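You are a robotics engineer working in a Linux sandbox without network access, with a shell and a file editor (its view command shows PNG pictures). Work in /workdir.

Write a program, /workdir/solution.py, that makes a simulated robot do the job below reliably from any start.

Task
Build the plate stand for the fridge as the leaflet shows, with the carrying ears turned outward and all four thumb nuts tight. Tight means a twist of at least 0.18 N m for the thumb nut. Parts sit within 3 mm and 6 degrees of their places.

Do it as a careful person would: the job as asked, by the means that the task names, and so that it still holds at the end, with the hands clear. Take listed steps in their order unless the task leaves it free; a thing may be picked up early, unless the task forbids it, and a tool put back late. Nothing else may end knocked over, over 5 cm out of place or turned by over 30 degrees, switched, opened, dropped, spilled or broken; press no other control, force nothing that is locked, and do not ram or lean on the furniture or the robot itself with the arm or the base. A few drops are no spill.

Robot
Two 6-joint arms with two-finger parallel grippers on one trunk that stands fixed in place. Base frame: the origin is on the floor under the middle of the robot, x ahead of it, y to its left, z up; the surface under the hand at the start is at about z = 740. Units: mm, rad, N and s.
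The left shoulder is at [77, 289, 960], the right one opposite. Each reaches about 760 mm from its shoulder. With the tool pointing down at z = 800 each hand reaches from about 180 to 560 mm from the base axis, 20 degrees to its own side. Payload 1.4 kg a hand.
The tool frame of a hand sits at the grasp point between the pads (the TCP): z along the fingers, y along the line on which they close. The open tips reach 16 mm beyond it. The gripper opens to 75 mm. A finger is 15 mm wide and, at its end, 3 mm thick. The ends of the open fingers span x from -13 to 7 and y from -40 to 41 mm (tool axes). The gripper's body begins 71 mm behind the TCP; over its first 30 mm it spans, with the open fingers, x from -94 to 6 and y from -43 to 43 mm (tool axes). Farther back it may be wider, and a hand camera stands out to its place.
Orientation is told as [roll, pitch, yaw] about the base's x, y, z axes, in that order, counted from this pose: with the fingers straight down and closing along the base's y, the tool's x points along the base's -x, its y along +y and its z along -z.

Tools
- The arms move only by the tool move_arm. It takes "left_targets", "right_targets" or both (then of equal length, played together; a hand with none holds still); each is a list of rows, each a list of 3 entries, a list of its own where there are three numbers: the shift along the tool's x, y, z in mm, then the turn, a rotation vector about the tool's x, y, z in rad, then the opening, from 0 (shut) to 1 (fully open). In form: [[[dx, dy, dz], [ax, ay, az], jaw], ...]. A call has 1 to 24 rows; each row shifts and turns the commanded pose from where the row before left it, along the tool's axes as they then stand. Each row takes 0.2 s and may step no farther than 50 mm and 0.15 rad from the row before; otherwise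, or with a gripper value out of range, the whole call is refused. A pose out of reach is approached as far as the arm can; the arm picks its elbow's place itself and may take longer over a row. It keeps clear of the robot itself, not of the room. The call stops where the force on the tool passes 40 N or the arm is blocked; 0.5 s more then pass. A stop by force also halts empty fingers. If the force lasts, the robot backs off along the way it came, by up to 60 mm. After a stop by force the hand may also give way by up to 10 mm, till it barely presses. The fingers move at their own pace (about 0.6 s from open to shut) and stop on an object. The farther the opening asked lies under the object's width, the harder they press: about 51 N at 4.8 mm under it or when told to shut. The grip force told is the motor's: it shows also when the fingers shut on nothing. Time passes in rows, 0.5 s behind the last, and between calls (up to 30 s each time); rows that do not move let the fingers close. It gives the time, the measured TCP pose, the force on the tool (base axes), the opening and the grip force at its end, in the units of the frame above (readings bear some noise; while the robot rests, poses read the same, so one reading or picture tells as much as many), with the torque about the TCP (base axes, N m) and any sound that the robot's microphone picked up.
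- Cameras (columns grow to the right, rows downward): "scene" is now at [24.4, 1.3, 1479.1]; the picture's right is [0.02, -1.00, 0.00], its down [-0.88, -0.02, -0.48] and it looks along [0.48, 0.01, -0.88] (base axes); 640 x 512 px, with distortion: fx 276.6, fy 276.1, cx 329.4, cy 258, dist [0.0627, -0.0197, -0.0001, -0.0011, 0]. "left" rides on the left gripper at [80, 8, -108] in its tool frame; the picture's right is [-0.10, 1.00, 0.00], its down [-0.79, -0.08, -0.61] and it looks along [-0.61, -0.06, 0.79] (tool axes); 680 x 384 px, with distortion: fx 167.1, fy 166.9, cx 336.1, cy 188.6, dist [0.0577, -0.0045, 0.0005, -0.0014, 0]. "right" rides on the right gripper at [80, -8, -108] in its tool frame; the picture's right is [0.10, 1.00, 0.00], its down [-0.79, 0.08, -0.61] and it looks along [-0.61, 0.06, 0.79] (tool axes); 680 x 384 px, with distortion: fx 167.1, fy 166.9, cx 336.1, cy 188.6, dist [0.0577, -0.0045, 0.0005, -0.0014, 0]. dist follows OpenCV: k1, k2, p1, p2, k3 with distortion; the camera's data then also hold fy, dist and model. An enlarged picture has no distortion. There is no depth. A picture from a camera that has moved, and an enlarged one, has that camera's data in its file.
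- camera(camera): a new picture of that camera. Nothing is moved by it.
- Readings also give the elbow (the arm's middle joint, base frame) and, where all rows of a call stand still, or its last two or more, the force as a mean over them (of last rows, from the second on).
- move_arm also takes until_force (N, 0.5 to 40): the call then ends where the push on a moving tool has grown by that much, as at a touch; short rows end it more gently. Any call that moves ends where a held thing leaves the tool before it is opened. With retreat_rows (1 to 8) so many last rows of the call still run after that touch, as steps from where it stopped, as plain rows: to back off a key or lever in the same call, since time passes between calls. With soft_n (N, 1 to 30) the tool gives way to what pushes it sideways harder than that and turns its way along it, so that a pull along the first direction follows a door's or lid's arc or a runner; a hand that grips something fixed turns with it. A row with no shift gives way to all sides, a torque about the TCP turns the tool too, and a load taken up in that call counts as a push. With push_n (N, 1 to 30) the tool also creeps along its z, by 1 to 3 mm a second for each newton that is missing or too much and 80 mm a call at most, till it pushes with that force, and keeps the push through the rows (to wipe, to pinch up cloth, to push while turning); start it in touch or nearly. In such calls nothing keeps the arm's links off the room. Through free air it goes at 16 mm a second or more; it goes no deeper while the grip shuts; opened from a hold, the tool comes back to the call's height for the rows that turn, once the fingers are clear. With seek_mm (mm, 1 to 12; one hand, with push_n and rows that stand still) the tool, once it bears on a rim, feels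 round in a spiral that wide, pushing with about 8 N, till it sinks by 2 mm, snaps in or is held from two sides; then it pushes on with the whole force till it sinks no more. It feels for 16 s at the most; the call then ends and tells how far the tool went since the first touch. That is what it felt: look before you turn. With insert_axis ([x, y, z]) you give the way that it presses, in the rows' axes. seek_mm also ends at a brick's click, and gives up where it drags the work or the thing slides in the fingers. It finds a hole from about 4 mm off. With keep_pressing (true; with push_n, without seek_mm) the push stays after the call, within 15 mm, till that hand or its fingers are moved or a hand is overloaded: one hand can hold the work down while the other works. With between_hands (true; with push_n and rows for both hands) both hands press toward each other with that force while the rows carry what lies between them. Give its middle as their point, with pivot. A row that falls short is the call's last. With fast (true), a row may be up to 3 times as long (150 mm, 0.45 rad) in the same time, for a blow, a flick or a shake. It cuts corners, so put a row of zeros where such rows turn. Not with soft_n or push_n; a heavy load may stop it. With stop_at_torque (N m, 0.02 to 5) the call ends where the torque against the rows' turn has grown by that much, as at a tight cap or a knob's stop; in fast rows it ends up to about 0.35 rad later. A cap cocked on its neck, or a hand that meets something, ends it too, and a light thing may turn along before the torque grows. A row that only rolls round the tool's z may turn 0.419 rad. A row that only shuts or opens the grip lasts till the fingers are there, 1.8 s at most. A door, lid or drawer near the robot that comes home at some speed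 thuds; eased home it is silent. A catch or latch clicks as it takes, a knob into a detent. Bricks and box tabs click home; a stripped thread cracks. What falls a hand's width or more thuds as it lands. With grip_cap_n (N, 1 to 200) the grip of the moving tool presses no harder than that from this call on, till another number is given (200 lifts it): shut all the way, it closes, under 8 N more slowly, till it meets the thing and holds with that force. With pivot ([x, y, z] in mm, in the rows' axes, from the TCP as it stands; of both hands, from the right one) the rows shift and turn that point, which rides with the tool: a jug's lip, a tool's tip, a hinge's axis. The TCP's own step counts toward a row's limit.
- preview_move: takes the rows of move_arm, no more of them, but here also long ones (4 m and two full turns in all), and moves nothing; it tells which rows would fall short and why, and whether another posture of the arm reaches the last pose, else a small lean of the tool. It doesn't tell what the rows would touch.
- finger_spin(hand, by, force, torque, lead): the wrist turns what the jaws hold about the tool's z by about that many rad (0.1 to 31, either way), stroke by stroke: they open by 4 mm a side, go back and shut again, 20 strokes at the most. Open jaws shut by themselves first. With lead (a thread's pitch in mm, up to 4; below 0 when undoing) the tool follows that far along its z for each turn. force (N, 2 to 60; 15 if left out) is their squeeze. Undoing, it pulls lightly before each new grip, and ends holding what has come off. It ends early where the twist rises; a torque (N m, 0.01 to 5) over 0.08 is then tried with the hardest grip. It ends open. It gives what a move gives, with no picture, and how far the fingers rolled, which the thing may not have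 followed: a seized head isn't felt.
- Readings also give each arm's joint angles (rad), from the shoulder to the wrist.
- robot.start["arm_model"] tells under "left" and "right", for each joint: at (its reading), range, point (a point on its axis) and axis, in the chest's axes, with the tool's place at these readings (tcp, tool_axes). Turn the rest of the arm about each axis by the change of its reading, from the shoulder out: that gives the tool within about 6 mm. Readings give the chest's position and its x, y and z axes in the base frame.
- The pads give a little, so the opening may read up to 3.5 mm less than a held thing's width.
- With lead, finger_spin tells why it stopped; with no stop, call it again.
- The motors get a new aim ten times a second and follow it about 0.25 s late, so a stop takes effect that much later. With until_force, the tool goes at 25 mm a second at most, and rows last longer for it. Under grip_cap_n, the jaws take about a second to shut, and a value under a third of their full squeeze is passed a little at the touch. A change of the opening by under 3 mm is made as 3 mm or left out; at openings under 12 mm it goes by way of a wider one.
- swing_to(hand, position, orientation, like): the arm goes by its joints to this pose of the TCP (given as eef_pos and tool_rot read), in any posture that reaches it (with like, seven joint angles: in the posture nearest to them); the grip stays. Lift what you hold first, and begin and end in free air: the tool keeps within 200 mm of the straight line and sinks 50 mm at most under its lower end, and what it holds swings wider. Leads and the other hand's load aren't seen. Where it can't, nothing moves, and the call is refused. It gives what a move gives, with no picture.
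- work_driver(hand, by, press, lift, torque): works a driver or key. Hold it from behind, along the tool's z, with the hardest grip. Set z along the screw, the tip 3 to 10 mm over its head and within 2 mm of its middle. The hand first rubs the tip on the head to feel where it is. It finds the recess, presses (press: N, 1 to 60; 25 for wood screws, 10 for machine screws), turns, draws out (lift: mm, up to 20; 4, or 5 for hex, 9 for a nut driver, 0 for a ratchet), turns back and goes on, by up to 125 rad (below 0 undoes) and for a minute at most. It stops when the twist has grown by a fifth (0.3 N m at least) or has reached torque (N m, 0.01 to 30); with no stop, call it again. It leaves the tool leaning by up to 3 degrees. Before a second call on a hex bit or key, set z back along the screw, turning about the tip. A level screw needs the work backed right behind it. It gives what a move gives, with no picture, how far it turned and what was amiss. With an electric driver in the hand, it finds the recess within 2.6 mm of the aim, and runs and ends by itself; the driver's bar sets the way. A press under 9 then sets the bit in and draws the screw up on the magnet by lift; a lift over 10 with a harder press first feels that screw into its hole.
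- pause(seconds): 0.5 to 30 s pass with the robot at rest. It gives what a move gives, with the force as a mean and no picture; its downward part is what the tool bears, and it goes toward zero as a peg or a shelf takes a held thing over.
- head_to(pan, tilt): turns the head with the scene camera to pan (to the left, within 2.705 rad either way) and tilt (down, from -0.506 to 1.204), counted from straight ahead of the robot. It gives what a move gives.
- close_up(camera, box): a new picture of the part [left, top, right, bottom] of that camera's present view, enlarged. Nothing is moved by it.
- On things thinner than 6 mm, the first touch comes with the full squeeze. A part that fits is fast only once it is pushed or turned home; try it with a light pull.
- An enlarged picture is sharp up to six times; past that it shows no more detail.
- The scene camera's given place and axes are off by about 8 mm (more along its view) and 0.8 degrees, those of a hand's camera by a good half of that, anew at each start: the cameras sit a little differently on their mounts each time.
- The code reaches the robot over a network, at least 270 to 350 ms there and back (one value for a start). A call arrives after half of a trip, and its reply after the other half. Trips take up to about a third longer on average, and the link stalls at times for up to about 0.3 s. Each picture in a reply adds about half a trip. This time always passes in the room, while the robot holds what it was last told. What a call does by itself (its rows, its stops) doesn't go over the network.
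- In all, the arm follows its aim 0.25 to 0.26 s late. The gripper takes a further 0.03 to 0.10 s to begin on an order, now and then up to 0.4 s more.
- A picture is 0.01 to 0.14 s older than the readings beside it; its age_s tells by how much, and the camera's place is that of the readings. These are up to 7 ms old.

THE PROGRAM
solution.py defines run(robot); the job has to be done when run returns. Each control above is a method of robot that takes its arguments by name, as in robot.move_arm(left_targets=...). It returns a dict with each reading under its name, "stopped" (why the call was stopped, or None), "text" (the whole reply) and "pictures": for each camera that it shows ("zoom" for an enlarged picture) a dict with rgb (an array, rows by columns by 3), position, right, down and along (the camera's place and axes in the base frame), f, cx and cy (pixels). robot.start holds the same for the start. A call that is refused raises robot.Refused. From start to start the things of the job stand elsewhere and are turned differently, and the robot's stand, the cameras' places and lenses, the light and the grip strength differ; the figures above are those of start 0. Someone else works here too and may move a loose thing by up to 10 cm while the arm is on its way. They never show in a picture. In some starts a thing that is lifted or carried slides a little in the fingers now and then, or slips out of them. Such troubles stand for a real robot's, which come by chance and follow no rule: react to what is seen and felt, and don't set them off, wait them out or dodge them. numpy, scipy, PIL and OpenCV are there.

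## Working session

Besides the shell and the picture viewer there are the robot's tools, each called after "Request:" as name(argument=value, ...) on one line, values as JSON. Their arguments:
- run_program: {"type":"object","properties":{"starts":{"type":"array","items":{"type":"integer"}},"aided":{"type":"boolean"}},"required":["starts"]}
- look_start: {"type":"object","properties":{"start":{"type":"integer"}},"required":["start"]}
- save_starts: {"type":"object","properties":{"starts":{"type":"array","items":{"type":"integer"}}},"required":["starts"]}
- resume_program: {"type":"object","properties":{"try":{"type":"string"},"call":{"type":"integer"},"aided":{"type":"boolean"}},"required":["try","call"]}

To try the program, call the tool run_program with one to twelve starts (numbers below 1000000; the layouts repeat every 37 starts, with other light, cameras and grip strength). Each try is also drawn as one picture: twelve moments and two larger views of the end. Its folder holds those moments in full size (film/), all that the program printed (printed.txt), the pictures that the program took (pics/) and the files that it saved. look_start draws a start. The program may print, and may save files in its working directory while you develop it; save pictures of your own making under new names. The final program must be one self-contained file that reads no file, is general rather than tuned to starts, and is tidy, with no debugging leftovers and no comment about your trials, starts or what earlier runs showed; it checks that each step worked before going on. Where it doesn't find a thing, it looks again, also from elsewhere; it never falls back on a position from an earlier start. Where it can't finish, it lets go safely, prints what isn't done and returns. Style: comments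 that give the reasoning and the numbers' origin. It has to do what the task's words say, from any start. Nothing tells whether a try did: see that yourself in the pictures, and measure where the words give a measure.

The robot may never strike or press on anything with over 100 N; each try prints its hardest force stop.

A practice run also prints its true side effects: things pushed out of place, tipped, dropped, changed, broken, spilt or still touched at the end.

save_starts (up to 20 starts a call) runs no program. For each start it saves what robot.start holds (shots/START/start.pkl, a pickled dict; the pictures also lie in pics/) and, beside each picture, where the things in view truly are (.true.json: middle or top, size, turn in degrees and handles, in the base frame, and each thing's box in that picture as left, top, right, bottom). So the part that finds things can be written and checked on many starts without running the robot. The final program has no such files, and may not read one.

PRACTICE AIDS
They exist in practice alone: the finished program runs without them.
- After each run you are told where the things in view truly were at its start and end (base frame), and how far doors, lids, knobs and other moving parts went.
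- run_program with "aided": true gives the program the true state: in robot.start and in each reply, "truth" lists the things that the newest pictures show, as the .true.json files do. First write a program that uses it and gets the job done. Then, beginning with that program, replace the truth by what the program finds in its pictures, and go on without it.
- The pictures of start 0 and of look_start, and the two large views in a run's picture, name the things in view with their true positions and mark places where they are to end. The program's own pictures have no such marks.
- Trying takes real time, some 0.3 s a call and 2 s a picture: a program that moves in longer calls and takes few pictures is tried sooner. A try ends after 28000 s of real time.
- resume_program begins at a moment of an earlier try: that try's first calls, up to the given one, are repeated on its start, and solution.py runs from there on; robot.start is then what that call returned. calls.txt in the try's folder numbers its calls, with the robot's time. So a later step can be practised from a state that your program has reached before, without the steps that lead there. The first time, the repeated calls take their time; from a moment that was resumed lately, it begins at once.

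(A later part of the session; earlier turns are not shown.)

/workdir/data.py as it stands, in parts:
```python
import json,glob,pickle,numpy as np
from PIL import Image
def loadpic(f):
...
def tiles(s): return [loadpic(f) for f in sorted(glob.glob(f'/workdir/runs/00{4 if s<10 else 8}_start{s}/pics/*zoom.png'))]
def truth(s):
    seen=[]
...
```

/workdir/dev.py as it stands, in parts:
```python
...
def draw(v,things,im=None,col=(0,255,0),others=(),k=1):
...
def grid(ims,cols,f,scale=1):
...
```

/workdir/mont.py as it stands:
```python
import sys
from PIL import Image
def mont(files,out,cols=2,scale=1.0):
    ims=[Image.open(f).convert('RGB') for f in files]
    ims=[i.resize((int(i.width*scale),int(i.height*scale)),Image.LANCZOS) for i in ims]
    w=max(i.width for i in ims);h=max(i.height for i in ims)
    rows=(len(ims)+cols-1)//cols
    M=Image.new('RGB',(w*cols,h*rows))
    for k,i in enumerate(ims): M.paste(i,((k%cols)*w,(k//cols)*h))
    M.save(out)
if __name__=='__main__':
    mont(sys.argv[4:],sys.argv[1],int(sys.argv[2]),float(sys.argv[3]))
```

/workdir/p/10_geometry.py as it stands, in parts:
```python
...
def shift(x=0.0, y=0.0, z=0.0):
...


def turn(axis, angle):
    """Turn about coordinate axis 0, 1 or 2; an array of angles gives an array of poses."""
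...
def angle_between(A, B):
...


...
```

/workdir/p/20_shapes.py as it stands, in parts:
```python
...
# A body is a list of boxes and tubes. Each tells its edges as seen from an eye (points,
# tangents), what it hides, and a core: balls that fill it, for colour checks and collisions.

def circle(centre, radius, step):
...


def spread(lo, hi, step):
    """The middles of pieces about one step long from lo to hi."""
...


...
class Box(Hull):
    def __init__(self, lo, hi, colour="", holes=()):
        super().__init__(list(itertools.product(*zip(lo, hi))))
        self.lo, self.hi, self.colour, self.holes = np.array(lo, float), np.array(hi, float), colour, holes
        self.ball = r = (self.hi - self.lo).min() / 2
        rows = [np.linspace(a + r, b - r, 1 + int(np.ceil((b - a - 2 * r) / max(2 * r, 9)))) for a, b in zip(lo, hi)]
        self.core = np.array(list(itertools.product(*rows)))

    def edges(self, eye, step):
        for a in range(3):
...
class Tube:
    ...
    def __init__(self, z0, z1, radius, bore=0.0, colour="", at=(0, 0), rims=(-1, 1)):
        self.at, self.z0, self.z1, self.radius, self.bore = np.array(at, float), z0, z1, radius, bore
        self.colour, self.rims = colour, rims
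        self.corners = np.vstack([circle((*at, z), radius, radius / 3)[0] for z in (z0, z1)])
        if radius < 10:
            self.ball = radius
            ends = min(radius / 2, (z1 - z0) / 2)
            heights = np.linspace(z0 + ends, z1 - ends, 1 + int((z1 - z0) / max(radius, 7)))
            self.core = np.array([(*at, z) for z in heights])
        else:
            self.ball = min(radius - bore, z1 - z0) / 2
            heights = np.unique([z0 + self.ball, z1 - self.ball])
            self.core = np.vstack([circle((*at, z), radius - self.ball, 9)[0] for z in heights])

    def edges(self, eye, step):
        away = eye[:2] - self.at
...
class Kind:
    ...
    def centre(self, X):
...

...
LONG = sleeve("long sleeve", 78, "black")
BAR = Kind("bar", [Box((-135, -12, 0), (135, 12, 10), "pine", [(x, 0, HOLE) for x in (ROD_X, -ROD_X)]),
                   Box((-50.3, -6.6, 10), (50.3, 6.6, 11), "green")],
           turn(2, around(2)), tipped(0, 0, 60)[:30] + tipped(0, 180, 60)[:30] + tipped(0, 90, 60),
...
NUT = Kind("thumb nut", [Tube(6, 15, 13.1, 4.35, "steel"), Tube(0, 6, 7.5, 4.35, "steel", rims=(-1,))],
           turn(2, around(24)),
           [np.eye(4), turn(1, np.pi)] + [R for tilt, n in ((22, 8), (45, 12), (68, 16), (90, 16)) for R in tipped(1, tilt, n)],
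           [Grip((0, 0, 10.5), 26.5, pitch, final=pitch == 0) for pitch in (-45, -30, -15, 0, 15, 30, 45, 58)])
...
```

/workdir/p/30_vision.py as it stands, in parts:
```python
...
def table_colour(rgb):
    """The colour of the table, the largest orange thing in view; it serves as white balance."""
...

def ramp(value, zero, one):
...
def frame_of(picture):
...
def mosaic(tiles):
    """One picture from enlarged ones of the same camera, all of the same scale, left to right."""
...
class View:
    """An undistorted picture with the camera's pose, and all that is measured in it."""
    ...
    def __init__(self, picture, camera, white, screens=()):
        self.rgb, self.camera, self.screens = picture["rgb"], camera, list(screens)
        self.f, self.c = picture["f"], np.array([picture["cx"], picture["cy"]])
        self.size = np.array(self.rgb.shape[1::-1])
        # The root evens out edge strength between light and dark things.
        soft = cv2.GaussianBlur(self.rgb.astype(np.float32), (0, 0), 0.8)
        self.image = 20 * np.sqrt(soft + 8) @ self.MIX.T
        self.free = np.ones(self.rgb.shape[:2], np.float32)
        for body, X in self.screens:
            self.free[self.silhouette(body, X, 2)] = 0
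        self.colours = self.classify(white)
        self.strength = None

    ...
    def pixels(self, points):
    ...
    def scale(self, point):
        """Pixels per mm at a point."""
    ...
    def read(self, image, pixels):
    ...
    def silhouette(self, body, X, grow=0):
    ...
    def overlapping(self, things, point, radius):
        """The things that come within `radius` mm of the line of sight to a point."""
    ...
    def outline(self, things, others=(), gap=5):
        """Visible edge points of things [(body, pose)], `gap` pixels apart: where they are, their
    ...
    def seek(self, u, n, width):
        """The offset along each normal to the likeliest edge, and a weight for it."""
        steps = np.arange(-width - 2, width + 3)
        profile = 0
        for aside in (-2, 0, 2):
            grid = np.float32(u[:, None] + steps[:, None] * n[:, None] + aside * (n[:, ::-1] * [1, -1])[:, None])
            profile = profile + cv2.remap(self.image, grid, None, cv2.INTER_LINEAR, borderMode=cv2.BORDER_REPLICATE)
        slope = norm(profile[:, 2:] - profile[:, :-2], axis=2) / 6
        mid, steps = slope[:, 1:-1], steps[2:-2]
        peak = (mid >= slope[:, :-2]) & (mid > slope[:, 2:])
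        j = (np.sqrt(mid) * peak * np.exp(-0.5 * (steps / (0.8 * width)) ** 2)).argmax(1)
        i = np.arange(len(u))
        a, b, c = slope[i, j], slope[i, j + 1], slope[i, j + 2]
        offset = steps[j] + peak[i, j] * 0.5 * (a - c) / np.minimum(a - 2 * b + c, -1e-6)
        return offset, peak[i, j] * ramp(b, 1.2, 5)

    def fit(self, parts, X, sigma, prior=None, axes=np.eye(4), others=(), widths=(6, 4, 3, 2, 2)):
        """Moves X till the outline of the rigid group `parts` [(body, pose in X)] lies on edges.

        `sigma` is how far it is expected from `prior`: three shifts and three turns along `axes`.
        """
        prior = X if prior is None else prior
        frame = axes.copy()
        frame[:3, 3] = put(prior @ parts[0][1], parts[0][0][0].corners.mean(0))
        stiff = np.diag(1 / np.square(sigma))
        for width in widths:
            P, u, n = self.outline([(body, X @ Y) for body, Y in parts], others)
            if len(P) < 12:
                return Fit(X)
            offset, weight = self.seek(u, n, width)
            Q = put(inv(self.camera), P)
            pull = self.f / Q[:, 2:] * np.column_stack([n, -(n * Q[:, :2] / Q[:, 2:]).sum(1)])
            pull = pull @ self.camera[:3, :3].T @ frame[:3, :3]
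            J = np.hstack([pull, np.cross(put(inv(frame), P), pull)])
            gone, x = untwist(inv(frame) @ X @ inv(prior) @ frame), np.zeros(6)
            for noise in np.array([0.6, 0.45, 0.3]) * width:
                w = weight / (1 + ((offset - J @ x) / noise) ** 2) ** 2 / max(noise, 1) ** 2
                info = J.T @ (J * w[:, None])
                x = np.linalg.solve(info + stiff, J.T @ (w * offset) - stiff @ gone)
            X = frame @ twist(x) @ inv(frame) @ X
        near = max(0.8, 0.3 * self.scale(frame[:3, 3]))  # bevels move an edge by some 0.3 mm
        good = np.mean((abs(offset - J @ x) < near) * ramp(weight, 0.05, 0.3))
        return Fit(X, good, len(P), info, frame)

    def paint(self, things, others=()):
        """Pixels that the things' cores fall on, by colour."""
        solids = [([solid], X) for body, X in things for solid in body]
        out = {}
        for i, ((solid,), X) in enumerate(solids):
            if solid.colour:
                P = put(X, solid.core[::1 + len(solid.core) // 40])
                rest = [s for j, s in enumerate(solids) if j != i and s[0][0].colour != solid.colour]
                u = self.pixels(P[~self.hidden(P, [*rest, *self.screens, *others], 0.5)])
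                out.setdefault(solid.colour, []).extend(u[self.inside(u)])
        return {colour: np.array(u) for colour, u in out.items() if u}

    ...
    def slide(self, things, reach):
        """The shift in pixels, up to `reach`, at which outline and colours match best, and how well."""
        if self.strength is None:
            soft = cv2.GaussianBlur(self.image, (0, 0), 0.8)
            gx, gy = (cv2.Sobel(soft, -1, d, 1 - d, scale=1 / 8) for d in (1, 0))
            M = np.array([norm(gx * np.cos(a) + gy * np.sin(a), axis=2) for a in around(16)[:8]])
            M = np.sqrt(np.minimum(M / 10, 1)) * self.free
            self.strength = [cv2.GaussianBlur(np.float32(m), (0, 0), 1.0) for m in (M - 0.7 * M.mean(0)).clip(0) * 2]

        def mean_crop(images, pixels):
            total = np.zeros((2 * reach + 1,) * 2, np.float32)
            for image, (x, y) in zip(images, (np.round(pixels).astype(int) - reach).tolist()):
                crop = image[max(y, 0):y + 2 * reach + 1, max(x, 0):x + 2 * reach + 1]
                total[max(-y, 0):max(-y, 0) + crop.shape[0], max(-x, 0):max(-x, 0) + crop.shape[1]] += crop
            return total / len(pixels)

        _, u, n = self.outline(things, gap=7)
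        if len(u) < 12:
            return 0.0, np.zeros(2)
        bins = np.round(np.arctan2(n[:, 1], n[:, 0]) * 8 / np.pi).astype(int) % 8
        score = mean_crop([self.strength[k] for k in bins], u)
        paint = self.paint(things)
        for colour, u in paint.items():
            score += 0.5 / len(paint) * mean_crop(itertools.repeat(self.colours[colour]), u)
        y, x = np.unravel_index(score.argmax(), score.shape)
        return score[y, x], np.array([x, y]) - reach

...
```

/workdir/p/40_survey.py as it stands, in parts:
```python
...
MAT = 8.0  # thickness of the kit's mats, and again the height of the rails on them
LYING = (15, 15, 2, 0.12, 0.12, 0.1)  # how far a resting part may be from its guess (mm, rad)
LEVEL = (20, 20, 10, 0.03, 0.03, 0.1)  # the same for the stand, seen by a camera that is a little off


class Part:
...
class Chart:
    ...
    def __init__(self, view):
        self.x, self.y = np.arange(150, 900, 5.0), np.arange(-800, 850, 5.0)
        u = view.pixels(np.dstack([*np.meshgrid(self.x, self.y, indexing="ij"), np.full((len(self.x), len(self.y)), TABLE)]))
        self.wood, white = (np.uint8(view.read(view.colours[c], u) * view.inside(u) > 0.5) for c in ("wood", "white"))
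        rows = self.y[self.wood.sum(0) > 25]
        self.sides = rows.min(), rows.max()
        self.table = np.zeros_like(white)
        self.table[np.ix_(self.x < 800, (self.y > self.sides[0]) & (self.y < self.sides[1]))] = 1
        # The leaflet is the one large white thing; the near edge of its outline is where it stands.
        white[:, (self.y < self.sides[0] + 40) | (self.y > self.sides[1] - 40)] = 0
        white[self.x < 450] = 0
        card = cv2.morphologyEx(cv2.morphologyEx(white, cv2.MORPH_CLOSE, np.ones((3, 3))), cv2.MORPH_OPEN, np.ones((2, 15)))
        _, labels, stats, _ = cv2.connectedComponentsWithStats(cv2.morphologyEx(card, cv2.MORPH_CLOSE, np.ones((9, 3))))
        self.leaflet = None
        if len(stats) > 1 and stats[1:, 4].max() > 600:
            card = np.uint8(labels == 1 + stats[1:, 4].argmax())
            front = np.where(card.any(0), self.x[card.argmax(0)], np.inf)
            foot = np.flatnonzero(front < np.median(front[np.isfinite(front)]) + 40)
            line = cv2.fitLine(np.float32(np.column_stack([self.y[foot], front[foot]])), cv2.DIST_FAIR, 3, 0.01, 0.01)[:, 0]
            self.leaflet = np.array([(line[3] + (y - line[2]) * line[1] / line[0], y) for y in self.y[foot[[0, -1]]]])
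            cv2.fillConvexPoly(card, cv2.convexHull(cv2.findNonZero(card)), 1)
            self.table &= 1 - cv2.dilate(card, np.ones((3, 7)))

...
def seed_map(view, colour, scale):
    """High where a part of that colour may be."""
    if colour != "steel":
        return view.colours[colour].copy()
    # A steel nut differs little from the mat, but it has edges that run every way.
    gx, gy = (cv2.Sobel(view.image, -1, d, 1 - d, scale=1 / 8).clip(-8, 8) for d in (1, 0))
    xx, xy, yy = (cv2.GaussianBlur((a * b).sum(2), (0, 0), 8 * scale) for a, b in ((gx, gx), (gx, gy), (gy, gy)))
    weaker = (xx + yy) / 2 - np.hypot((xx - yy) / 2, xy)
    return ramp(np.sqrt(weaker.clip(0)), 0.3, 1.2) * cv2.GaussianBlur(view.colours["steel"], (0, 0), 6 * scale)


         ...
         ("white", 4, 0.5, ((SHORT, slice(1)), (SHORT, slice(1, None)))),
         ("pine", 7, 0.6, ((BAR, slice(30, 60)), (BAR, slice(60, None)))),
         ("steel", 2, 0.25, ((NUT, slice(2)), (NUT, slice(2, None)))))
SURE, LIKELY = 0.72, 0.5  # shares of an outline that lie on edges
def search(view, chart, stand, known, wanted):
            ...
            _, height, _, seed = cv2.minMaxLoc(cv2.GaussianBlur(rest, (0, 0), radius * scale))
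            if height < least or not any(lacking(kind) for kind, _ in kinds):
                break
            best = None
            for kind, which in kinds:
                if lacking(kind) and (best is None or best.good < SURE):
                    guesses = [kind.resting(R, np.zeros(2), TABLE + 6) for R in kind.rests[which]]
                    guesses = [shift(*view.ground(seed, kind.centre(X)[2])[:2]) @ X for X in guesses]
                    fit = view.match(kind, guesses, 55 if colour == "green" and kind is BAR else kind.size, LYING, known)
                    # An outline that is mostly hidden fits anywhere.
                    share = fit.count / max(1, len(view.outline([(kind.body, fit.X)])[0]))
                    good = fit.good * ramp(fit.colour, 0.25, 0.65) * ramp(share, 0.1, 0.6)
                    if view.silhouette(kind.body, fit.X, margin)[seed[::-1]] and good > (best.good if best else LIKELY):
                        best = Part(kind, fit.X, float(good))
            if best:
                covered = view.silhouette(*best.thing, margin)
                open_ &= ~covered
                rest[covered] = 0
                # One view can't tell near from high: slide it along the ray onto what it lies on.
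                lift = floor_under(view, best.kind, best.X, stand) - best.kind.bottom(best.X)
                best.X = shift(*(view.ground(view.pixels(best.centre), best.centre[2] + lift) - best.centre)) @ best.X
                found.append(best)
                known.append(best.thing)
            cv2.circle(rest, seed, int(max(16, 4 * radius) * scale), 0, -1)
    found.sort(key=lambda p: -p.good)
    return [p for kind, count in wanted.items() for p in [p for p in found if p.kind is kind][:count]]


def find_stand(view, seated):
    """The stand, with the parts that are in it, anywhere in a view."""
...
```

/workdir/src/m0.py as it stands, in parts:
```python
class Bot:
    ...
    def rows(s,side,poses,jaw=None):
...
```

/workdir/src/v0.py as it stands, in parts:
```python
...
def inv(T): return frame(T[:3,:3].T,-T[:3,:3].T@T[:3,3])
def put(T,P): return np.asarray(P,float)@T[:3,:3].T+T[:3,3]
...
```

View /workdir/tmp/m.png

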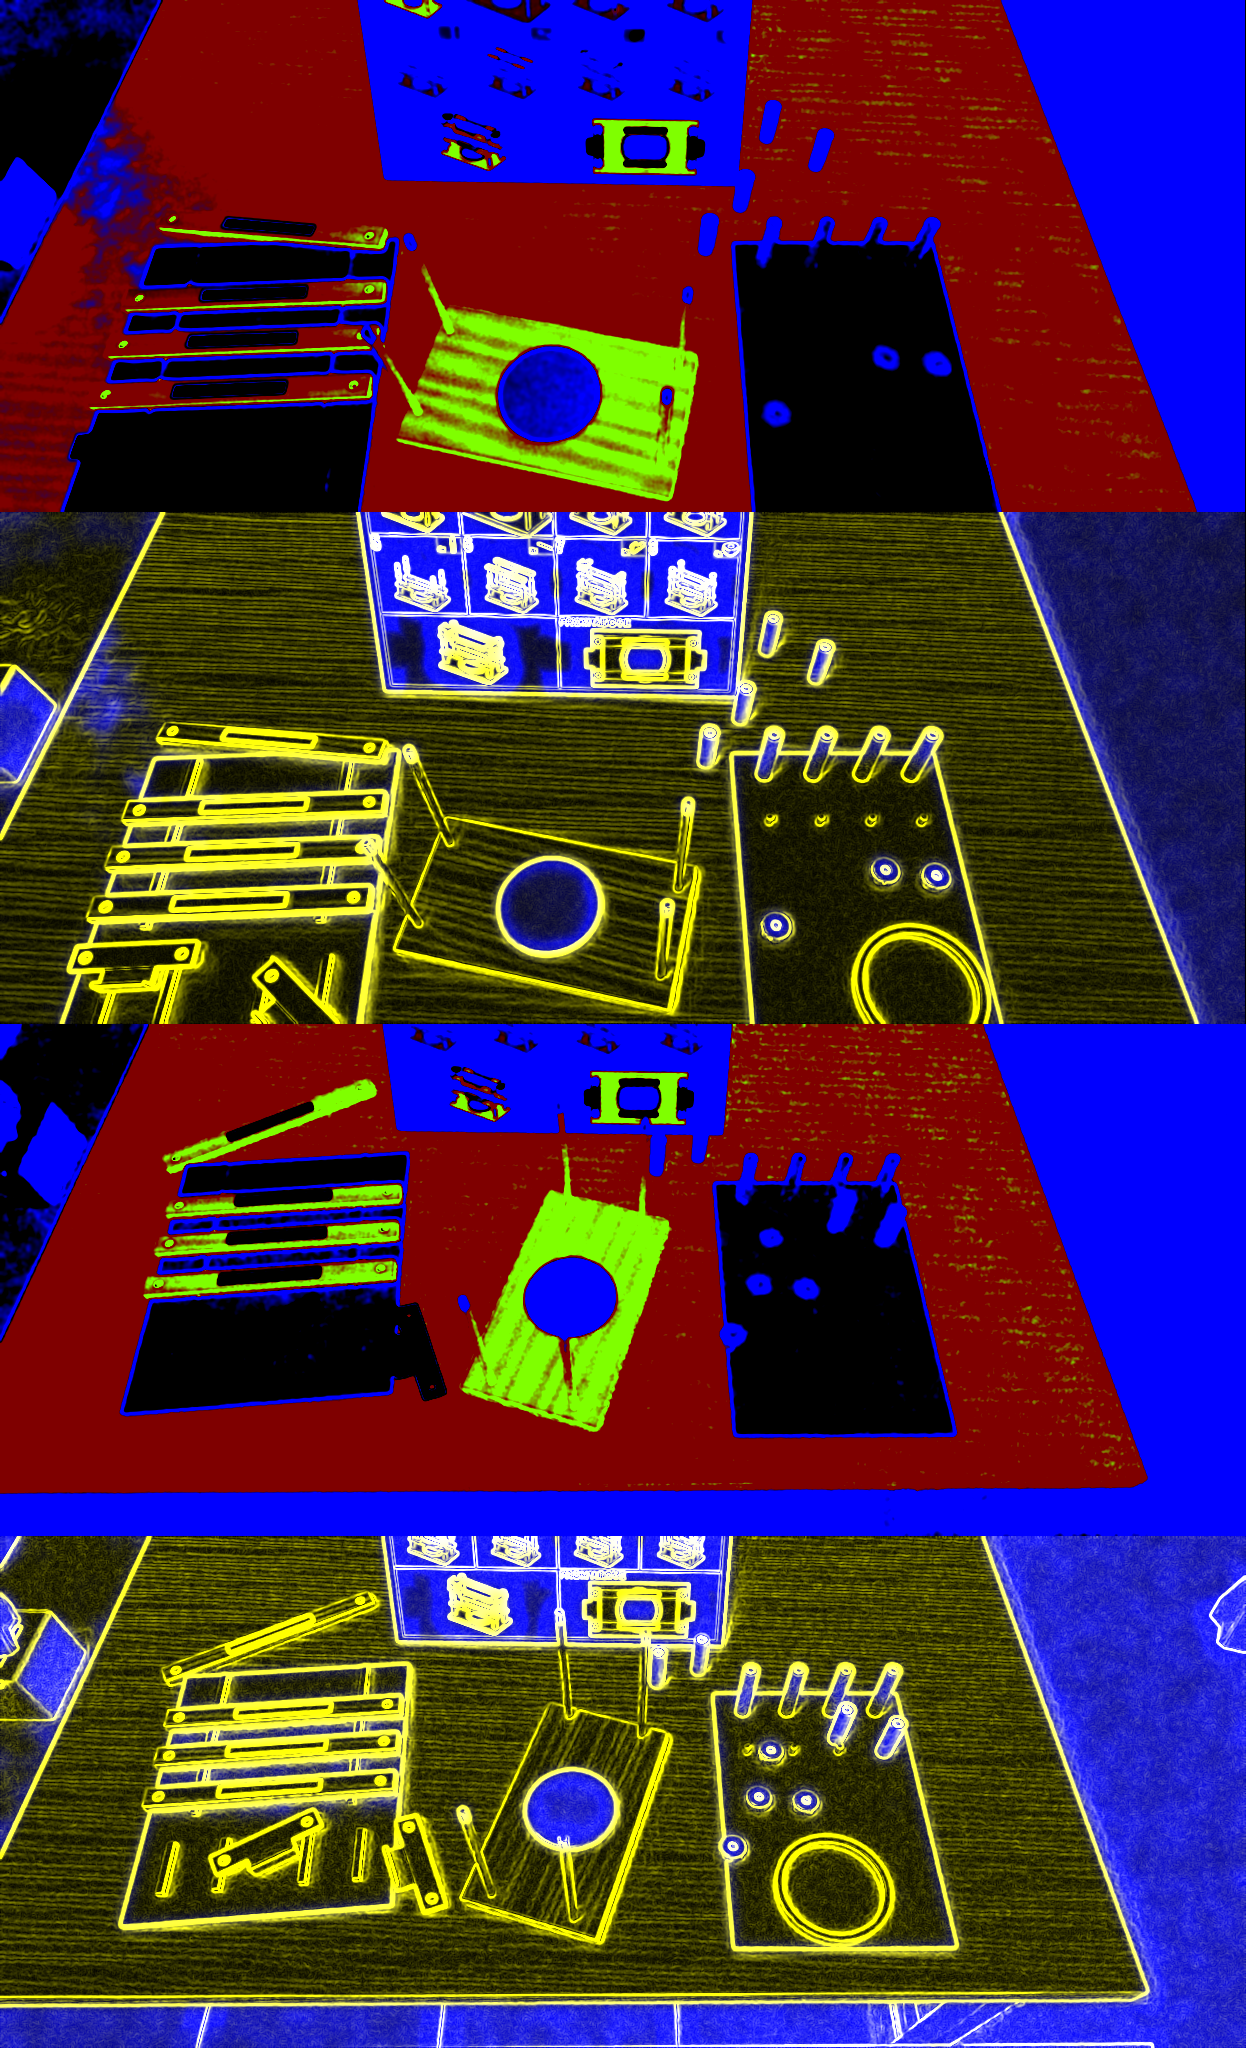

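```bash
cd /workdir; python3 - <<'EOF'
p='/workdir/p/30_vision.py'; s=open(p).read()
s=s.replace('''        self.free = np.ones(self.rgb.shape[:2], np.float32)
''','''        self.slopes = [cv2.Sobel(self.image, -1, d, 1 - d, scale=1 / 8) for d in (1, 0)]
        self.noise = max(1.0, np.median(norm(np.dstack(self.slopes)[::4, ::4], axis=2)))
        self.free = np.ones(self.rgb.shape[:2], np.float32)
''')
s=s.replace("peak[i, j] * ramp(b, 1.2, 5)","peak[i, j] * ramp(b / self.noise, 0.7, 3)")
s=s.replace("ramp(weight, 0.05, 0.3))","ramp(weight, 0.15, 0.55))")
s=s.replace('''            soft = cv2.GaussianBlur(self.image, (0, 0), 0.8)
            gx, gy = (cv2.Sobel(soft, -1, d, 1 - d, scale=1 / 8) for d in (1, 0))
''','''            gx, gy = (cv2.GaussianBlur(g, (0, 0), 0.8) for g in self.slopes)
''')
open(p,'w').write(s)
p='/workdir/p/20_shapes.py'; s=open(p).read()
s=s.replace('(135, 12, 10), "pine"','(135, 12, 10), "wood"')
open(p,'w').write(s)
p='/workdir/p/40_survey.py'; s=open(p).read()
s=s.replace('''    gx, gy = (cv2.Sobel(view.image, -1, d, 1 - d, scale=1 / 8).clip(-8, 8) for d in (1, 0))
''','''    gx, gy = ((g / view.noise).clip(-5, 5) for g in view.slopes)
''')
s=s.replace("ramp(np.sqrt(weaker.clip(0)), 0.3, 1.2)","ramp(np.sqrt(weaker.clip(0)), 1.0, 2.2)")
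s=s.replace('''        rows = self.y[self.wood.sum(0) > 25]
        self.sides = rows.min(), rows.max()
        self.table = np.zeros_like(white)
        self.table[np.ix_(self.x < 800, (self.y > self.sides[0]) & (self.y < self.sides[1]))] = 1
''','''        rows = self.y[self.wood.sum(0) > 25]
        self.sides = rows.min(), rows.max()
        self.table = cv2.morphologyEx(self.wood, cv2.MORPH_OPEN, np.ones((5, 5)))
        cv2.fillConvexPoly(self.table, cv2.convexHull(cv2.findNonZero(self.table)), 1)
        self.table[self.x > 800] = 0
''')
s=s.replace('''         ("pine", 7, 0.6,''','''         ("pine", 7, 0.3,''')
s=s.replace('''         ("steel", 2, 0.25, ((NUT, slice(2)), (NUT, slice(2, None)))))''','''         ("steel", 2, 0.3, ((NUT, slice(2)), (NUT, slice(2, None)))))''')
s=s.replace('''LYING = (15, 15, 2, 0.12, 0.12, 0.1)  # how far a resting part may be from its guess (mm, rad)
LEVEL = (20, 20, 10, 0.03, 0.03, 0.1)  # the same for the stand, seen by a camera that is a little off
''','''LEVEL = (20, 20, 10, 0.03, 0.03, 0.1)  # how far off the stand may seem to a camera that is a little off


def lying(kind, height, rocking):
    """How far a resting part may be from its guess: `height` mm up or down, its ends `rocking` mm more."""
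    return 15, 15, height, rocking / kind.size, rocking / kind.size, 0.1
''')
s=s.replace('''kind.size, LYING, known)''','''kind.size,
                                     lying(kind, kind.size / 16, 2.5), known)''')
s=s.replace("ramp(fit.colour, 0.25, 0.65)","ramp(fit.colour, 0.4, 0.8)")
s=s.replace('''                found.append(best)
''','''                best.X = view.fit([(best.kind.body, np.eye(4))], best.X, lying(best.kind, 2, 4),
                                  others=view.overlapping(known, best.centre, best.kind.size), widths=(3, 2, 2)).X
                found.append(best)
''')
open(p,'w').write(s)
EOF
cat > sv.sh <<'EOF'
export OMP_NUM_THREADS=1; (python3 t_survey.py $(seq 0 9) > tmp/a.txt 2>&1 & python3 t_survey.py $(seq 10 19) > tmp/b.txt 2>&1; wait); cat tmp/a.txt tmp/b.txt | sed 's/np.float64//g'
EOF
sh sv.sh
```

```text
0 stand 0.85 t 4.5 9.0 ((-630.0), (565.0)) [ 660. -265.  660.  160.]
      bar  | 0.88 T176 2,1,-5 | 0.65 T0 0,-0,-0 | 0.64 T1 -2,-5,3 | 0.53 T88 -8,-3,7
      thumb  | 0.76 T5 @314,-406 | 0.75 T5 @433,-403 | 0.72 T99 @441,166 | 0.72 T98 @499,172
1 stand 0.79 t 2.3 18.3 ((-680.0), (520.0)) [ 710. -230.  710.  200.]
   !! bar  | 0.99 T179 2,-1,-1 | 0.77 T0 2,0,0 | 0.51 T88 -4,-4,6
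   !! short  | 0.95 T1 -3,-2,0 | 0.87 T1 -1,-2,0 | 0.87 T1 -2,-3,0
      thumb  | 0.74 T7 @334,-284 | 0.72 T54 @298,567 | 0.72 T55 @378,570 | 0.70 T31 @414,-308
2 stand 0.86 t 2.8 25.6 ((-480.0), (720.0)) [644. -80. 647. 345.]
      bar  | 0.98 T178 -3,-1,-0 | 0.97 T178 -3,-1,-0 | 0.86 T179 -5,-0,-0 | 0.54 T87 -8,-8,6
      ear  | 0.64 T1 -5,-4,8 | 0.64 T5 -5,-6,4
      thumb  | 0.67 T30 @419,-269 | 0.66 T3 @305,-74 | 0.65 T8 @533,-302 | 0.65 T95 @548,340
3 stand 0.87 t 2.2 8.9 ((-630.0), (565.0)) [ 675. -265.  651.  160.]
      bar  | 0.71 T0 2,-0,1 | 0.62 T0 2,-1,-0 | 0.56 T1 2,1,0 | 0.50 T0 2,-2,0
      ear  | 0.70 T6 1,0,3 | 0.70 T3 2,1,5
      thumb  | 0.76 T4 @452,-445 | 0.68 T5 @401,-271 | 0.68 T9 @319,-257 | 0.63 T9 @510,-453
4 stand 0.88 t 2.4 21.6 ((-680.0), (520.0)) [ 648. -305.  676.  120.]
      bar  | 0.97 T177 -3,-1,-0 | 0.97 T178 -3,-0,-0 | 0.97 T177 -3,-1,-0 | 0.75 T179 -9,-7,3
      ear  | 0.71 T0 -2,-1,1 | 0.71 T1 -2,-1,1
      thumb  | 0.77 T9 @260,-270 | 0.67 T54 @240,566 | 0.60 T37 @402,572 | 0.60 T6 @414,-410
5 stand 0.85 t 1.8 14.8 ((-630.0), (570.0)) [ 688. -275.  628.  190.]
      bar  | 0.95 T177 -2,-0,-0 | 0.94 T177 -2,-0,-0 | 0.93 T176 -2,0,0 | 0.61 T178 -9,-4,11
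      thumb  | 0.80 T52 @588,-85 | 0.76 T24 @229,-271 | 0.70 T52 @564,-217 | 0.68 T32 @381,-393
6 stand 0.88 t 2.4 6.7 ((-480.0), (715.0)) [670. 100. 631. 440.]
      bar  | 0.99 T179 0,-0,-1 | 0.88 T179 -0,-1,-1 | 0.66 T1 1,1,-0 | 0.56 T3 -1,-6,4
7 stand 0.88 t 2.0 14.5 ((-680.0), (515.0)) [ 725. -355.  690.   70.]
      ear  | 0.69 T0 2,0,0 | 0.68 T0 1,0,0
   !! short  | 0.91 T1 -1,-1,0 | 0.89 T1 -1,-1,0 | 0.89 T1 -1,-2,0
      thumb  | 0.89 T51 @594,-341 | 0.86 T56 @278,-288 | 0.76 T100 @509,94 | 0.72 T90 @663,-333
8 stand 0.89 t 1.7 13.5 ((-530.0), (665.0)) [675. -55. 637. 275.]
      bar  | 0.97 T178 1,-1,-1 | 0.77 T179 0,-4,1 | 0.65 T1 2,-0,0 | 0.62 T1 2,-1,0
      ear  | 0.73 T9 1,1,-1 | 0.70 T0 3,1,0
9 stand 0.86 t 2.2 15.2 ((-630.0), (565.0)) [ 596. -210.  627.  215.]
      bar  | 0.98 T179 1,-0,-1 | 0.98 T179 1,-1,-1 | 0.64 T1 1,0,-0 | 0.50 T89 -6,-2,6
      ear  | 0.85 T0 1,1,0 | 0.56 T8 -1,-0,10
10 stand 0.78 t 3.4 17.6 ((-630.0), (565.0)) [653. -70. 623. 215.]
   !! bar  | 0.98 T179 -1,-1,-1 | 0.86 T1 -1,0,0 | 0.70 T0 -1,0,0
      thumb  | 0.74 T8 @344,-278 | 0.74 T46 @228,-252 | 0.69 T6 @407,-236 | 0.66 T5 @458,-308
11 stand 0.86 t 2.3 18.6 ((-480.0), (715.0)) [583. -20. 604. 410.]
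   !! bar  | 0.88 T179 -1,-1,-0 | 0.68 T0 -1,-0,0 | 0.67 T1 -1,-1,0
      ear  | 0.81 T0 -1,-0,0 | 0.69 T0 -1,-1,1
      thumb  | 0.79 T55 @422,509 | 0.67 T94 @271,319 | 0.66 T62 @374,524 | 0.66 T7 @382,-163
12 stand 0.90 t 2.6 17.7 ((-530.0), (665.0)) [ 666. -120.  659.  315.]
      bar  | 0.98 T178 -3,-1,-0 | 0.97 T178 -3,-1,-0 | 0.74 T179 -3,0,-0 | 0.50 T1 -3,-1,0
      ear  | 0.79 T1 -3,-1,1 | 0.60 T6 -1,-2,-1
      thumb  | 0.76 T96 @516,277 | 0.73 T30 @376,-117 | 0.67 T96 @466,259 | 0.66 T54 @459,286
13 stand 0.82 t 2.8 11.3 ((-530.0), (665.0)) [ 705. -135.  705.  295.]
      bar  | 0.99 T179 1,-2,-0 | 0.99 T178 0,-3,-0 | 0.85 T179 -1,-4,-0 | 0.50 T0 1,-1,0
      thumb  | 0.77 T3 @393,-122 | 0.70 T48 @692,-127 | 0.68 T6 @447,-208 | 0.66 T8 @515,-177
14 stand 0.77 t 1.9 18.1 ((-630.0), (565.0)) [ 611. -225.  597.  210.]
      bar  | 0.97 T177 1,-1,-0 | 0.85 T179 1,-2,-1 | 0.71 T2 2,0,-0 | 0.53 T86 -5,-6,6
      ear  | 0.74 T171 -1,0,-6 | 0.60 T6 -2,-0,9
      short  | 0.91 T0 -1,-1,0 | 0.87 T1 -1,-1,0 | 0.87 T1 -1,-2,0 | 0.72 T89 -0,-0,1
      thumb  | 0.75 T23 @212,-254 | 0.63 T86 @236,-468 | 0.57 T56 @456,360 | 0.54 T56 @473,208
15 stand 0.81 t 2.4 10.0 ((-530.0), (665.0)) [ 605. -150.  612.  305.]
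   !! bar  | 0.63 T1 -1,0,-0 | 0.51 T1 -1,0,0
      thumb  | 0.69 T23 @305,-143 | 0.66 T58 @484,296 | 0.65 T8 -0,-0,2 | 0.62 T6 @363,-259
16 stand 0.80 t 2.0 10.0 ((-575.0), (615.0)) [ 610. -235.  587.  195.]
      bar  | 0.97 T178 -1,-1,-1 | 0.74 T0 -1,-1,-0 | 0.59 T1 -3,-6,4 | 0.53 T92 -8,-6,10
      short  | 0.89 T1 -3,2,4 | 0.86 T0 1,0,0 | 0.81 T1 0,1,0 | 0.54 T1 -3,3,6
      thumb  | 0.83 T3 @346,-207 | 0.78 T7 @261,-170 | 0.74 T57 @413,461 | 0.66 T7 @255,-400
17 stand 0.84 t 2.3 13.8 ((-530.0), (665.0)) [ 625. -190.  632.  245.]
      bar  | 0.97 T179 -2,-0,-0 | 0.84 T179 -3,-1,-1 | 0.54 T88 -8,-3,6 | 0.52 T0 -1,-1,-0
      ear  | 0.74 T1 -2,-1,0 | 0.69 T6 -1,0,-0
   !! short  | 0.86 T1 1,0,0 | 0.85 T1 2,0,0 | 0.72 T1 -2,2,5
      long   | 0.83 T1 2,0,-0 | 0.77 T0 1,0,-0 | 0.72 T1 1,0,-0 | 0.68 T4 3,-1,0
18 stand 0.83 t 2.2 16.3 ((-530.0), (665.0)) [ 622. -180.  598.  250.]
   !! bar  | 0.99 T179 0,-1,-0
      ear  | 0.85 T0 0,1,0 | 0.67 T172 -0,-4,-3
      short  | 0.87 T1 -4,-0,2 | 0.86 T0 -1,-0,0 | 0.81 T1 -2,-1,0 | 0.71 T0 -1,-1,0
      thumb  | 0.78 T37 @407,-356 | 0.70 T4 @281,-127 | 0.63 T59 @452,278 | 0.59 T25 @371,-200
19 stand 0.83 t 2.2 12.4 ((-480.0), (715.0)) [ 557. -140.  573.  285.]
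      bar  | 0.92 T177 -2,-1,-1 | 0.87 T179 -4,-1,-1 | 0.83 T177 -3,-11,0 | 0.54 T0 -5,-5,1
      ear  | 0.83 T1 -2,-1,0 | 0.82 T2 -4,-3,11
      long   | 0.84 T1 3,0,-0 | 0.82 T1 2,0,-0 | 0.78 T1 3,0,-0 | 0.71 T0 1,1,-0
      thumb  | 0.76 T17 @209,-98 | 0.74 T53 @547,-76 | 0.71 T57 @350,512 | 0.68 T89 @552,-138
```

```bash
cd /workdir; cat > t_bar.py <<'EOF'
exec(open('/workdir/dev.py').read())
ims=[]
for s in (4,13):
    P=mosaic(tiles(s)); white=table_colour(P['rgb']); v=View(P,frame_of(P),white); f=find_stand(v,[])
    B,parts,_=pickle.load(open(f'tmp/sv{s}.pkl','rb'))
    if angle_between(B,f.X)>1.5: B=B@turn(2,np.pi)
    v=View(P,B@inv(f.X)@frame_of(P),white)
    X=[X for n,X,g in parts if n=='bar'][0]@shift(z=10)@turn(0,np.pi)
    for k in range(2):
        if k: 
            ft=v.fit([(BAR.body,np.eye(4))],X,lying(BAR,2,4)); X=ft.X; print(ft.good,ft.count)
        im=draw(v,[(BAR.body,X)],k=5,col=(0,0,255)); x,y=(v.pixels(BAR.centre(X))*5).astype(int); ims.append(im[y-150:y+150,x-750:x+750])
grid(ims,1,'tmp/m.png')
EOF
python3 t_bar.py
```

```text
0.932 250
0.9533898 236
```

View /workdir/tmp/m.png

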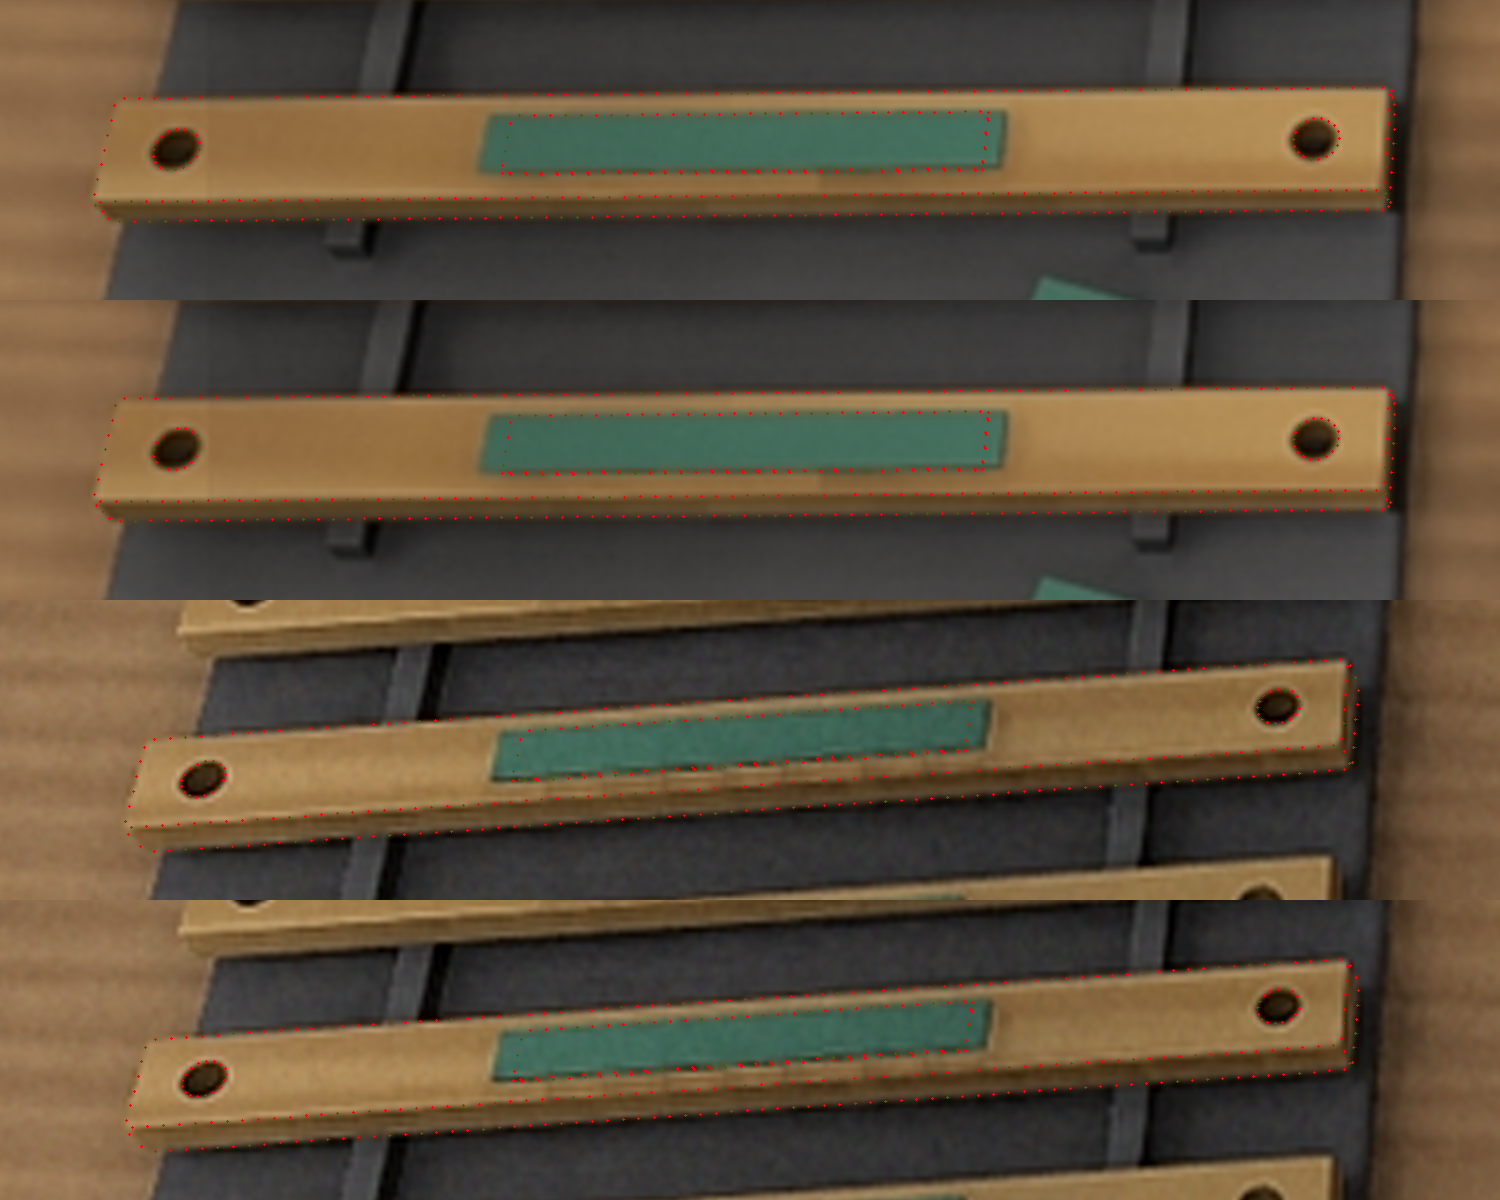

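```bash
cd /workdir; python3 - <<'EOF'
p='/workdir/p/20_shapes.py'; s=open(p).read()
s=s.replace('Box((-50.3, -6.6, 10), (50.3, 6.6, 11), "green")','Box((-55, -7, 10), (55, 7, 11), "green")')
s=s.replace('''        self.core = np.array(list(itertools.product(*rows)))
''','''        self.core = np.array(list(itertools.product(*rows)))
        self.spots = np.array(list(itertools.product(*[spread(a, b, 13) for a, b in zip(lo, hi)])))
''')
s=s.replace('''            self.core = np.vstack([circle((*at, z), radius - self.ball, 9)[0] for z in heights])
''','''            self.core = np.vstack([circle((*at, z), radius - self.ball, 9)[0] for z in heights])
        self.spots = self.core
''')
s=s.replace("# tangents), what it hides, and a core: balls that fill it, for colour checks and collisions.","# tangents), what it hides, spots where its colour shows, and a core of balls for collisions.")
open(p,'w').write(s)
p='/workdir/p/30_vision.py'; s=open(p).read()
s=s.replace("P = put(X, solid.core[::1 + len(solid.core) // 40])","P = put(X, solid.spots[::1 + len(solid.spots) // 40])")
s=s.replace("[*rest, *self.screens, *others], 0.5)","[*rest, *self.screens, *others], 1.5)")
s=s.replace("Pixels that the things' cores fall on, by colour.","Pixels that the things' spots fall on, by colour.")
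open(p,'w').write(s)
p='/workdir/p/40_survey.py'; s=open(p).read()
s=s.replace('''    return ramp(np.sqrt(weaker.clip(0)), 1.0, 2.2) * cv2.GaussianBlur(view.colours["steel"], (0, 0), 6 * scale)
''','''    blobs = cv2.morphologyEx(view.colours["steel"], cv2.MORPH_OPEN, np.ones((int(9 * scale),) * 2))
    return ramp(np.sqrt(weaker.clip(0)), 1.0, 2.2) * cv2.GaussianBlur(blobs, (0, 0), 5 * scale)


def merit(view, kind, fit):
    """How surely a fit is a real part (0 to 1)."""
    # An outline that is mostly hidden fits anywhere.
    share = fit.count / max(1, len(view.outline([(kind.body, fit.X)])[0]))
    good = fit.good * ramp(fit.colour, 0.4, 0.8) * ramp(share, 0.1, 0.6)
    if kind is NUT and good:
        # Gloss on the table and light from pine on the mat look like steel too, but they go on beyond the outline.
        pixel = view.scale(fit.X[:3, 3])
        round_it = view.silhouette(kind.body, fit.X, int(7 * pixel)) & ~view.silhouette(kind.body, fit.X, int(3 * pixel))
        good = min(1.0, 1.15 * good) * ramp(view.colours["steel"][round_it].mean(), 0.55, 0.2)
    return float(good)
''')
a=s.index("                    # An outline that is mostly hidden fits anywhere.\n                    share"); b=s.index("                    if view.silhouette(kind.body, fit.X, margin)[seed")
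s=s[:a]+"                    good = merit(view, kind, fit)\n"+s[b:]
s=s.replace("Part(kind, fit.X, float(good))","Part(kind, fit.X, good)")
open(p,'w').write(s)
EOF
sh sv.sh
```

```text
0 stand 0.85 t 3.0 3.2 ((-630.0), (565.0)) [ 660. -265.  660.  160.]
      bar  | 0.97 T0 0,-0,-0 | 0.97 T0 -0,-0,-0 | 0.97 T0 -1,0,-0 | 0.87 T4 -6,-3,6
1 stand 0.79 t 2.4 5.8 ((-680.0), (520.0)) [ 710. -230.  710.  200.]
      ear  | 0.83 T8 0,1,2 | 0.72 T0 3,1,1
   !! short  | 0.95 T1 -3,-2,0 | 0.87 T1 -1,-2,0 | 0.87 T1 -2,-3,0
2 stand 0.86 t 2.2 5.1 ((-480.0), (720.0)) [644. -80. 647. 345.]
      ear  | 0.80 T6 -5,-5,7 | 0.64 T1 -4,-4,7
      thumb  | 0.76 T3 @305,-74 | 0.75 T8 @533,-302 | 0.75 T6 @416,-268 | 0.69 T52 @459,573
3 stand 0.87 t 2.0 5.7 ((-630.0), (565.0)) [ 675. -265.  651.  160.]
      ear  | 0.70 T6 1,0,3 | 0.70 T3 2,1,5
4 stand 0.87 t 2.1 23.1 ((-680.0), (520.0)) [ 648. -305.  676.  120.]
   !! bar  | 0.94 T0 -2,1,-0 | 0.83 T3 1,2,-5
      ear  | 0.73 T0 -2,-1,1 | 0.71 T1 -2,-1,1
      thumb  | 0.88 T9 @260,-270 | 0.79 T54 @240,566 | 0.69 T39 @344,-257 | 0.69 T6 @414,-410
5 stand 0.84 t 2.5 21.7 ((-630.0), (570.0)) [ 688. -275.  628.  190.]
   !! bar  | 0.93 T1 -1,0,-0 | 0.50 T93 @504,279
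6 stand 0.88 t 2.2 3.8 ((-480.0), (715.0)) [670. 100. 631. 440.]
7 stand 0.88 t 2.2 4.5 ((-680.0), (515.0)) [ 725. -355.  690.   70.]
      ear  | 0.69 T0 2,0,0 | 0.68 T1 1,0,1
   !! short  | 0.91 T1 -1,-1,0 | 0.91 T1 -1,-1,0 | 0.89 T1 -1,-2,0
      thumb  | 0.81 T45 @270,-385 | 0.78 T29 @273,-291 | 0.75 T6 @337,-387 | 0.64 T6 @407,-314
8 stand 0.89 t 2.5 4.3 ((-530.0), (665.0)) [675. -55. 637. 275.]
      ear  | 0.73 T9 1,1,-1 | 0.68 T0 3,1,0
9 stand 0.86 t 2.3 3.1 ((-630.0), (565.0)) [ 596. -210.  627.  215.]
      ear  | 0.85 T0 1,1,0 | 0.56 T8 -1,-0,10
10 stand 0.77 t 3.0 5.6 ((-630.0), (565.0)) [653. -70. 623. 215.]
      bar  | 0.98 T0 -1,1,-0 | 0.98 T0 -1,1,0 | 0.97 T0 -1,-0,-0 | 0.68 T3 -6,-2,7
11 stand 0.86 t 2.6 15.7 ((-480.0), (715.0)) [583. -20. 604. 410.]
   !! bar  | 0.98 T0 -1,-0,-0 | 0.98 T0 -1,-1,-0 | 0.53 T90 -8,-6,7
      ear  | 0.81 T0 -1,-0,0 | 0.70 T0 -1,-1,1
12 stand 0.90 t 2.3 4.8 ((-530.0), (665.0)) [ 666. -120.  659.  315.]
      ear  | 0.79 T1 -3,-1,1 | 0.60 T6 -1,-2,-1
13 stand 0.82 t 2.4 2.9 ((-530.0), (665.0)) [ 705. -135.  705.  295.]
14 stand 0.77 t 2.3 7.3 ((-630.0), (565.0)) [ 611. -225.  597.  210.]
      ear  | 0.74 T171 -1,0,-6 | 0.61 T157 0,0,2
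      short  | 0.91 T0 -1,-1,0 | 0.87 T1 -1,-2,0 | 0.86 T1 -1,-1,0 | 0.72 T89 -0,-0,1
   !! thumb  | 0.86 T23 @212,-254 | 0.72 T86 @236,-468 | 0.63 T40 @337,-465
15 stand 0.81 t 2.2 4.6 ((-530.0), (665.0)) [ 605. -150.  612.  305.]
      bar  | 0.98 T0 -1,0,-0 | 0.98 T0 -1,0,-0 | 0.97 T0 -1,0,-0 | 0.78 T4 -5,-3,4
   !! thumb  | 0.79 T23 @305,-143 | 0.75 T8 -0,-0,2 | 0.71 T6 @363,-259
16 stand 0.83 t 2.3 6.9 ((-580.0), (615.0)) [ 610. -235.  588.  195.]
      bar  | 0.98 T0 -1,-0,-0 | 0.96 T0 -1,-0,-0 | 0.96 T0 -1,-1,-0 | 0.62 T4 -1,-1,2
      ear  | 0.83 T4 -2,-2,3 | 0.76 T5 -2,-2,5
      short  | 0.89 T1 -2,1,4 | 0.86 T0 1,0,0 | 0.81 T1 1,0,0 | 0.54 T1 -3,3,6
      thumb  | 0.95 T3 @346,-207 | 0.91 T7 @261,-170 | 0.76 T7 @254,-400 | 0.71 T6 @383,-258
17 stand 0.84 t 2.4 4.8 ((-530.0), (665.0)) [ 625. -190.  632.  245.]
      ear  | 0.73 T1 -1,-1,0 | 0.67 T7 -1,-1,2
   !! short  | 0.86 T1 1,0,0 | 0.85 T1 2,0,0 | 0.72 T1 -2,2,5
      long   | 0.83 T1 2,0,-0 | 0.77 T0 1,0,-0 | 0.72 T1 1,0,-0 | 0.68 T4 3,-1,0
18 stand 0.83 t 2.4 9.4 ((-530.0), (665.0)) [ 622. -180.  598.  250.]
      ear  | 0.85 T0 0,1,0 | 0.70 T0 2,1,1
      short  | 0.87 T1 -4,-0,2 | 0.86 T0 -1,-0,0 | 0.81 T1 -2,-1,0 | 0.71 T0 -1,-1,0
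      thumb  | 0.90 T37 @407,-356 | 0.77 T4 @281,-127 | 0.67 T25 @371,-200 | 0.64 T7 @375,-270
19 stand 0.85 t 2.6 9.8 ((-480.0), (720.0)) [ 557. -140.  576.  290.]
   !! bar  | 0.97 T1 -2,-0,0 | 0.89 T0 -5,-4,1 | 0.85 T0 -3,1,0
      ear  | 0.84 T1 -2,-1,0 | 0.82 T2 -4,-3,11
      long   | 0.84 T1 2,0,-0 | 0.84 T1 3,0,-0 | 0.78 T1 3,0,-0 | 0.71 T0 1,1,-0
      thumb  | 0.80 T55 @350,513 | 0.77 T14 @209,-97 | 0.73 T27 @368,-116 | 0.71 T11 @296,-82
```

```bash
cd /workdir; python3 mont.py tmp/m.png 2 0.8 tmp/sv1.png tmp/sv4.png tmp/sv5.png tmp/sv7.png tmp/sv11.png tmp/sv14.png tmp/sv17.png tmp/sv19.png
```

```text
(no output)
```

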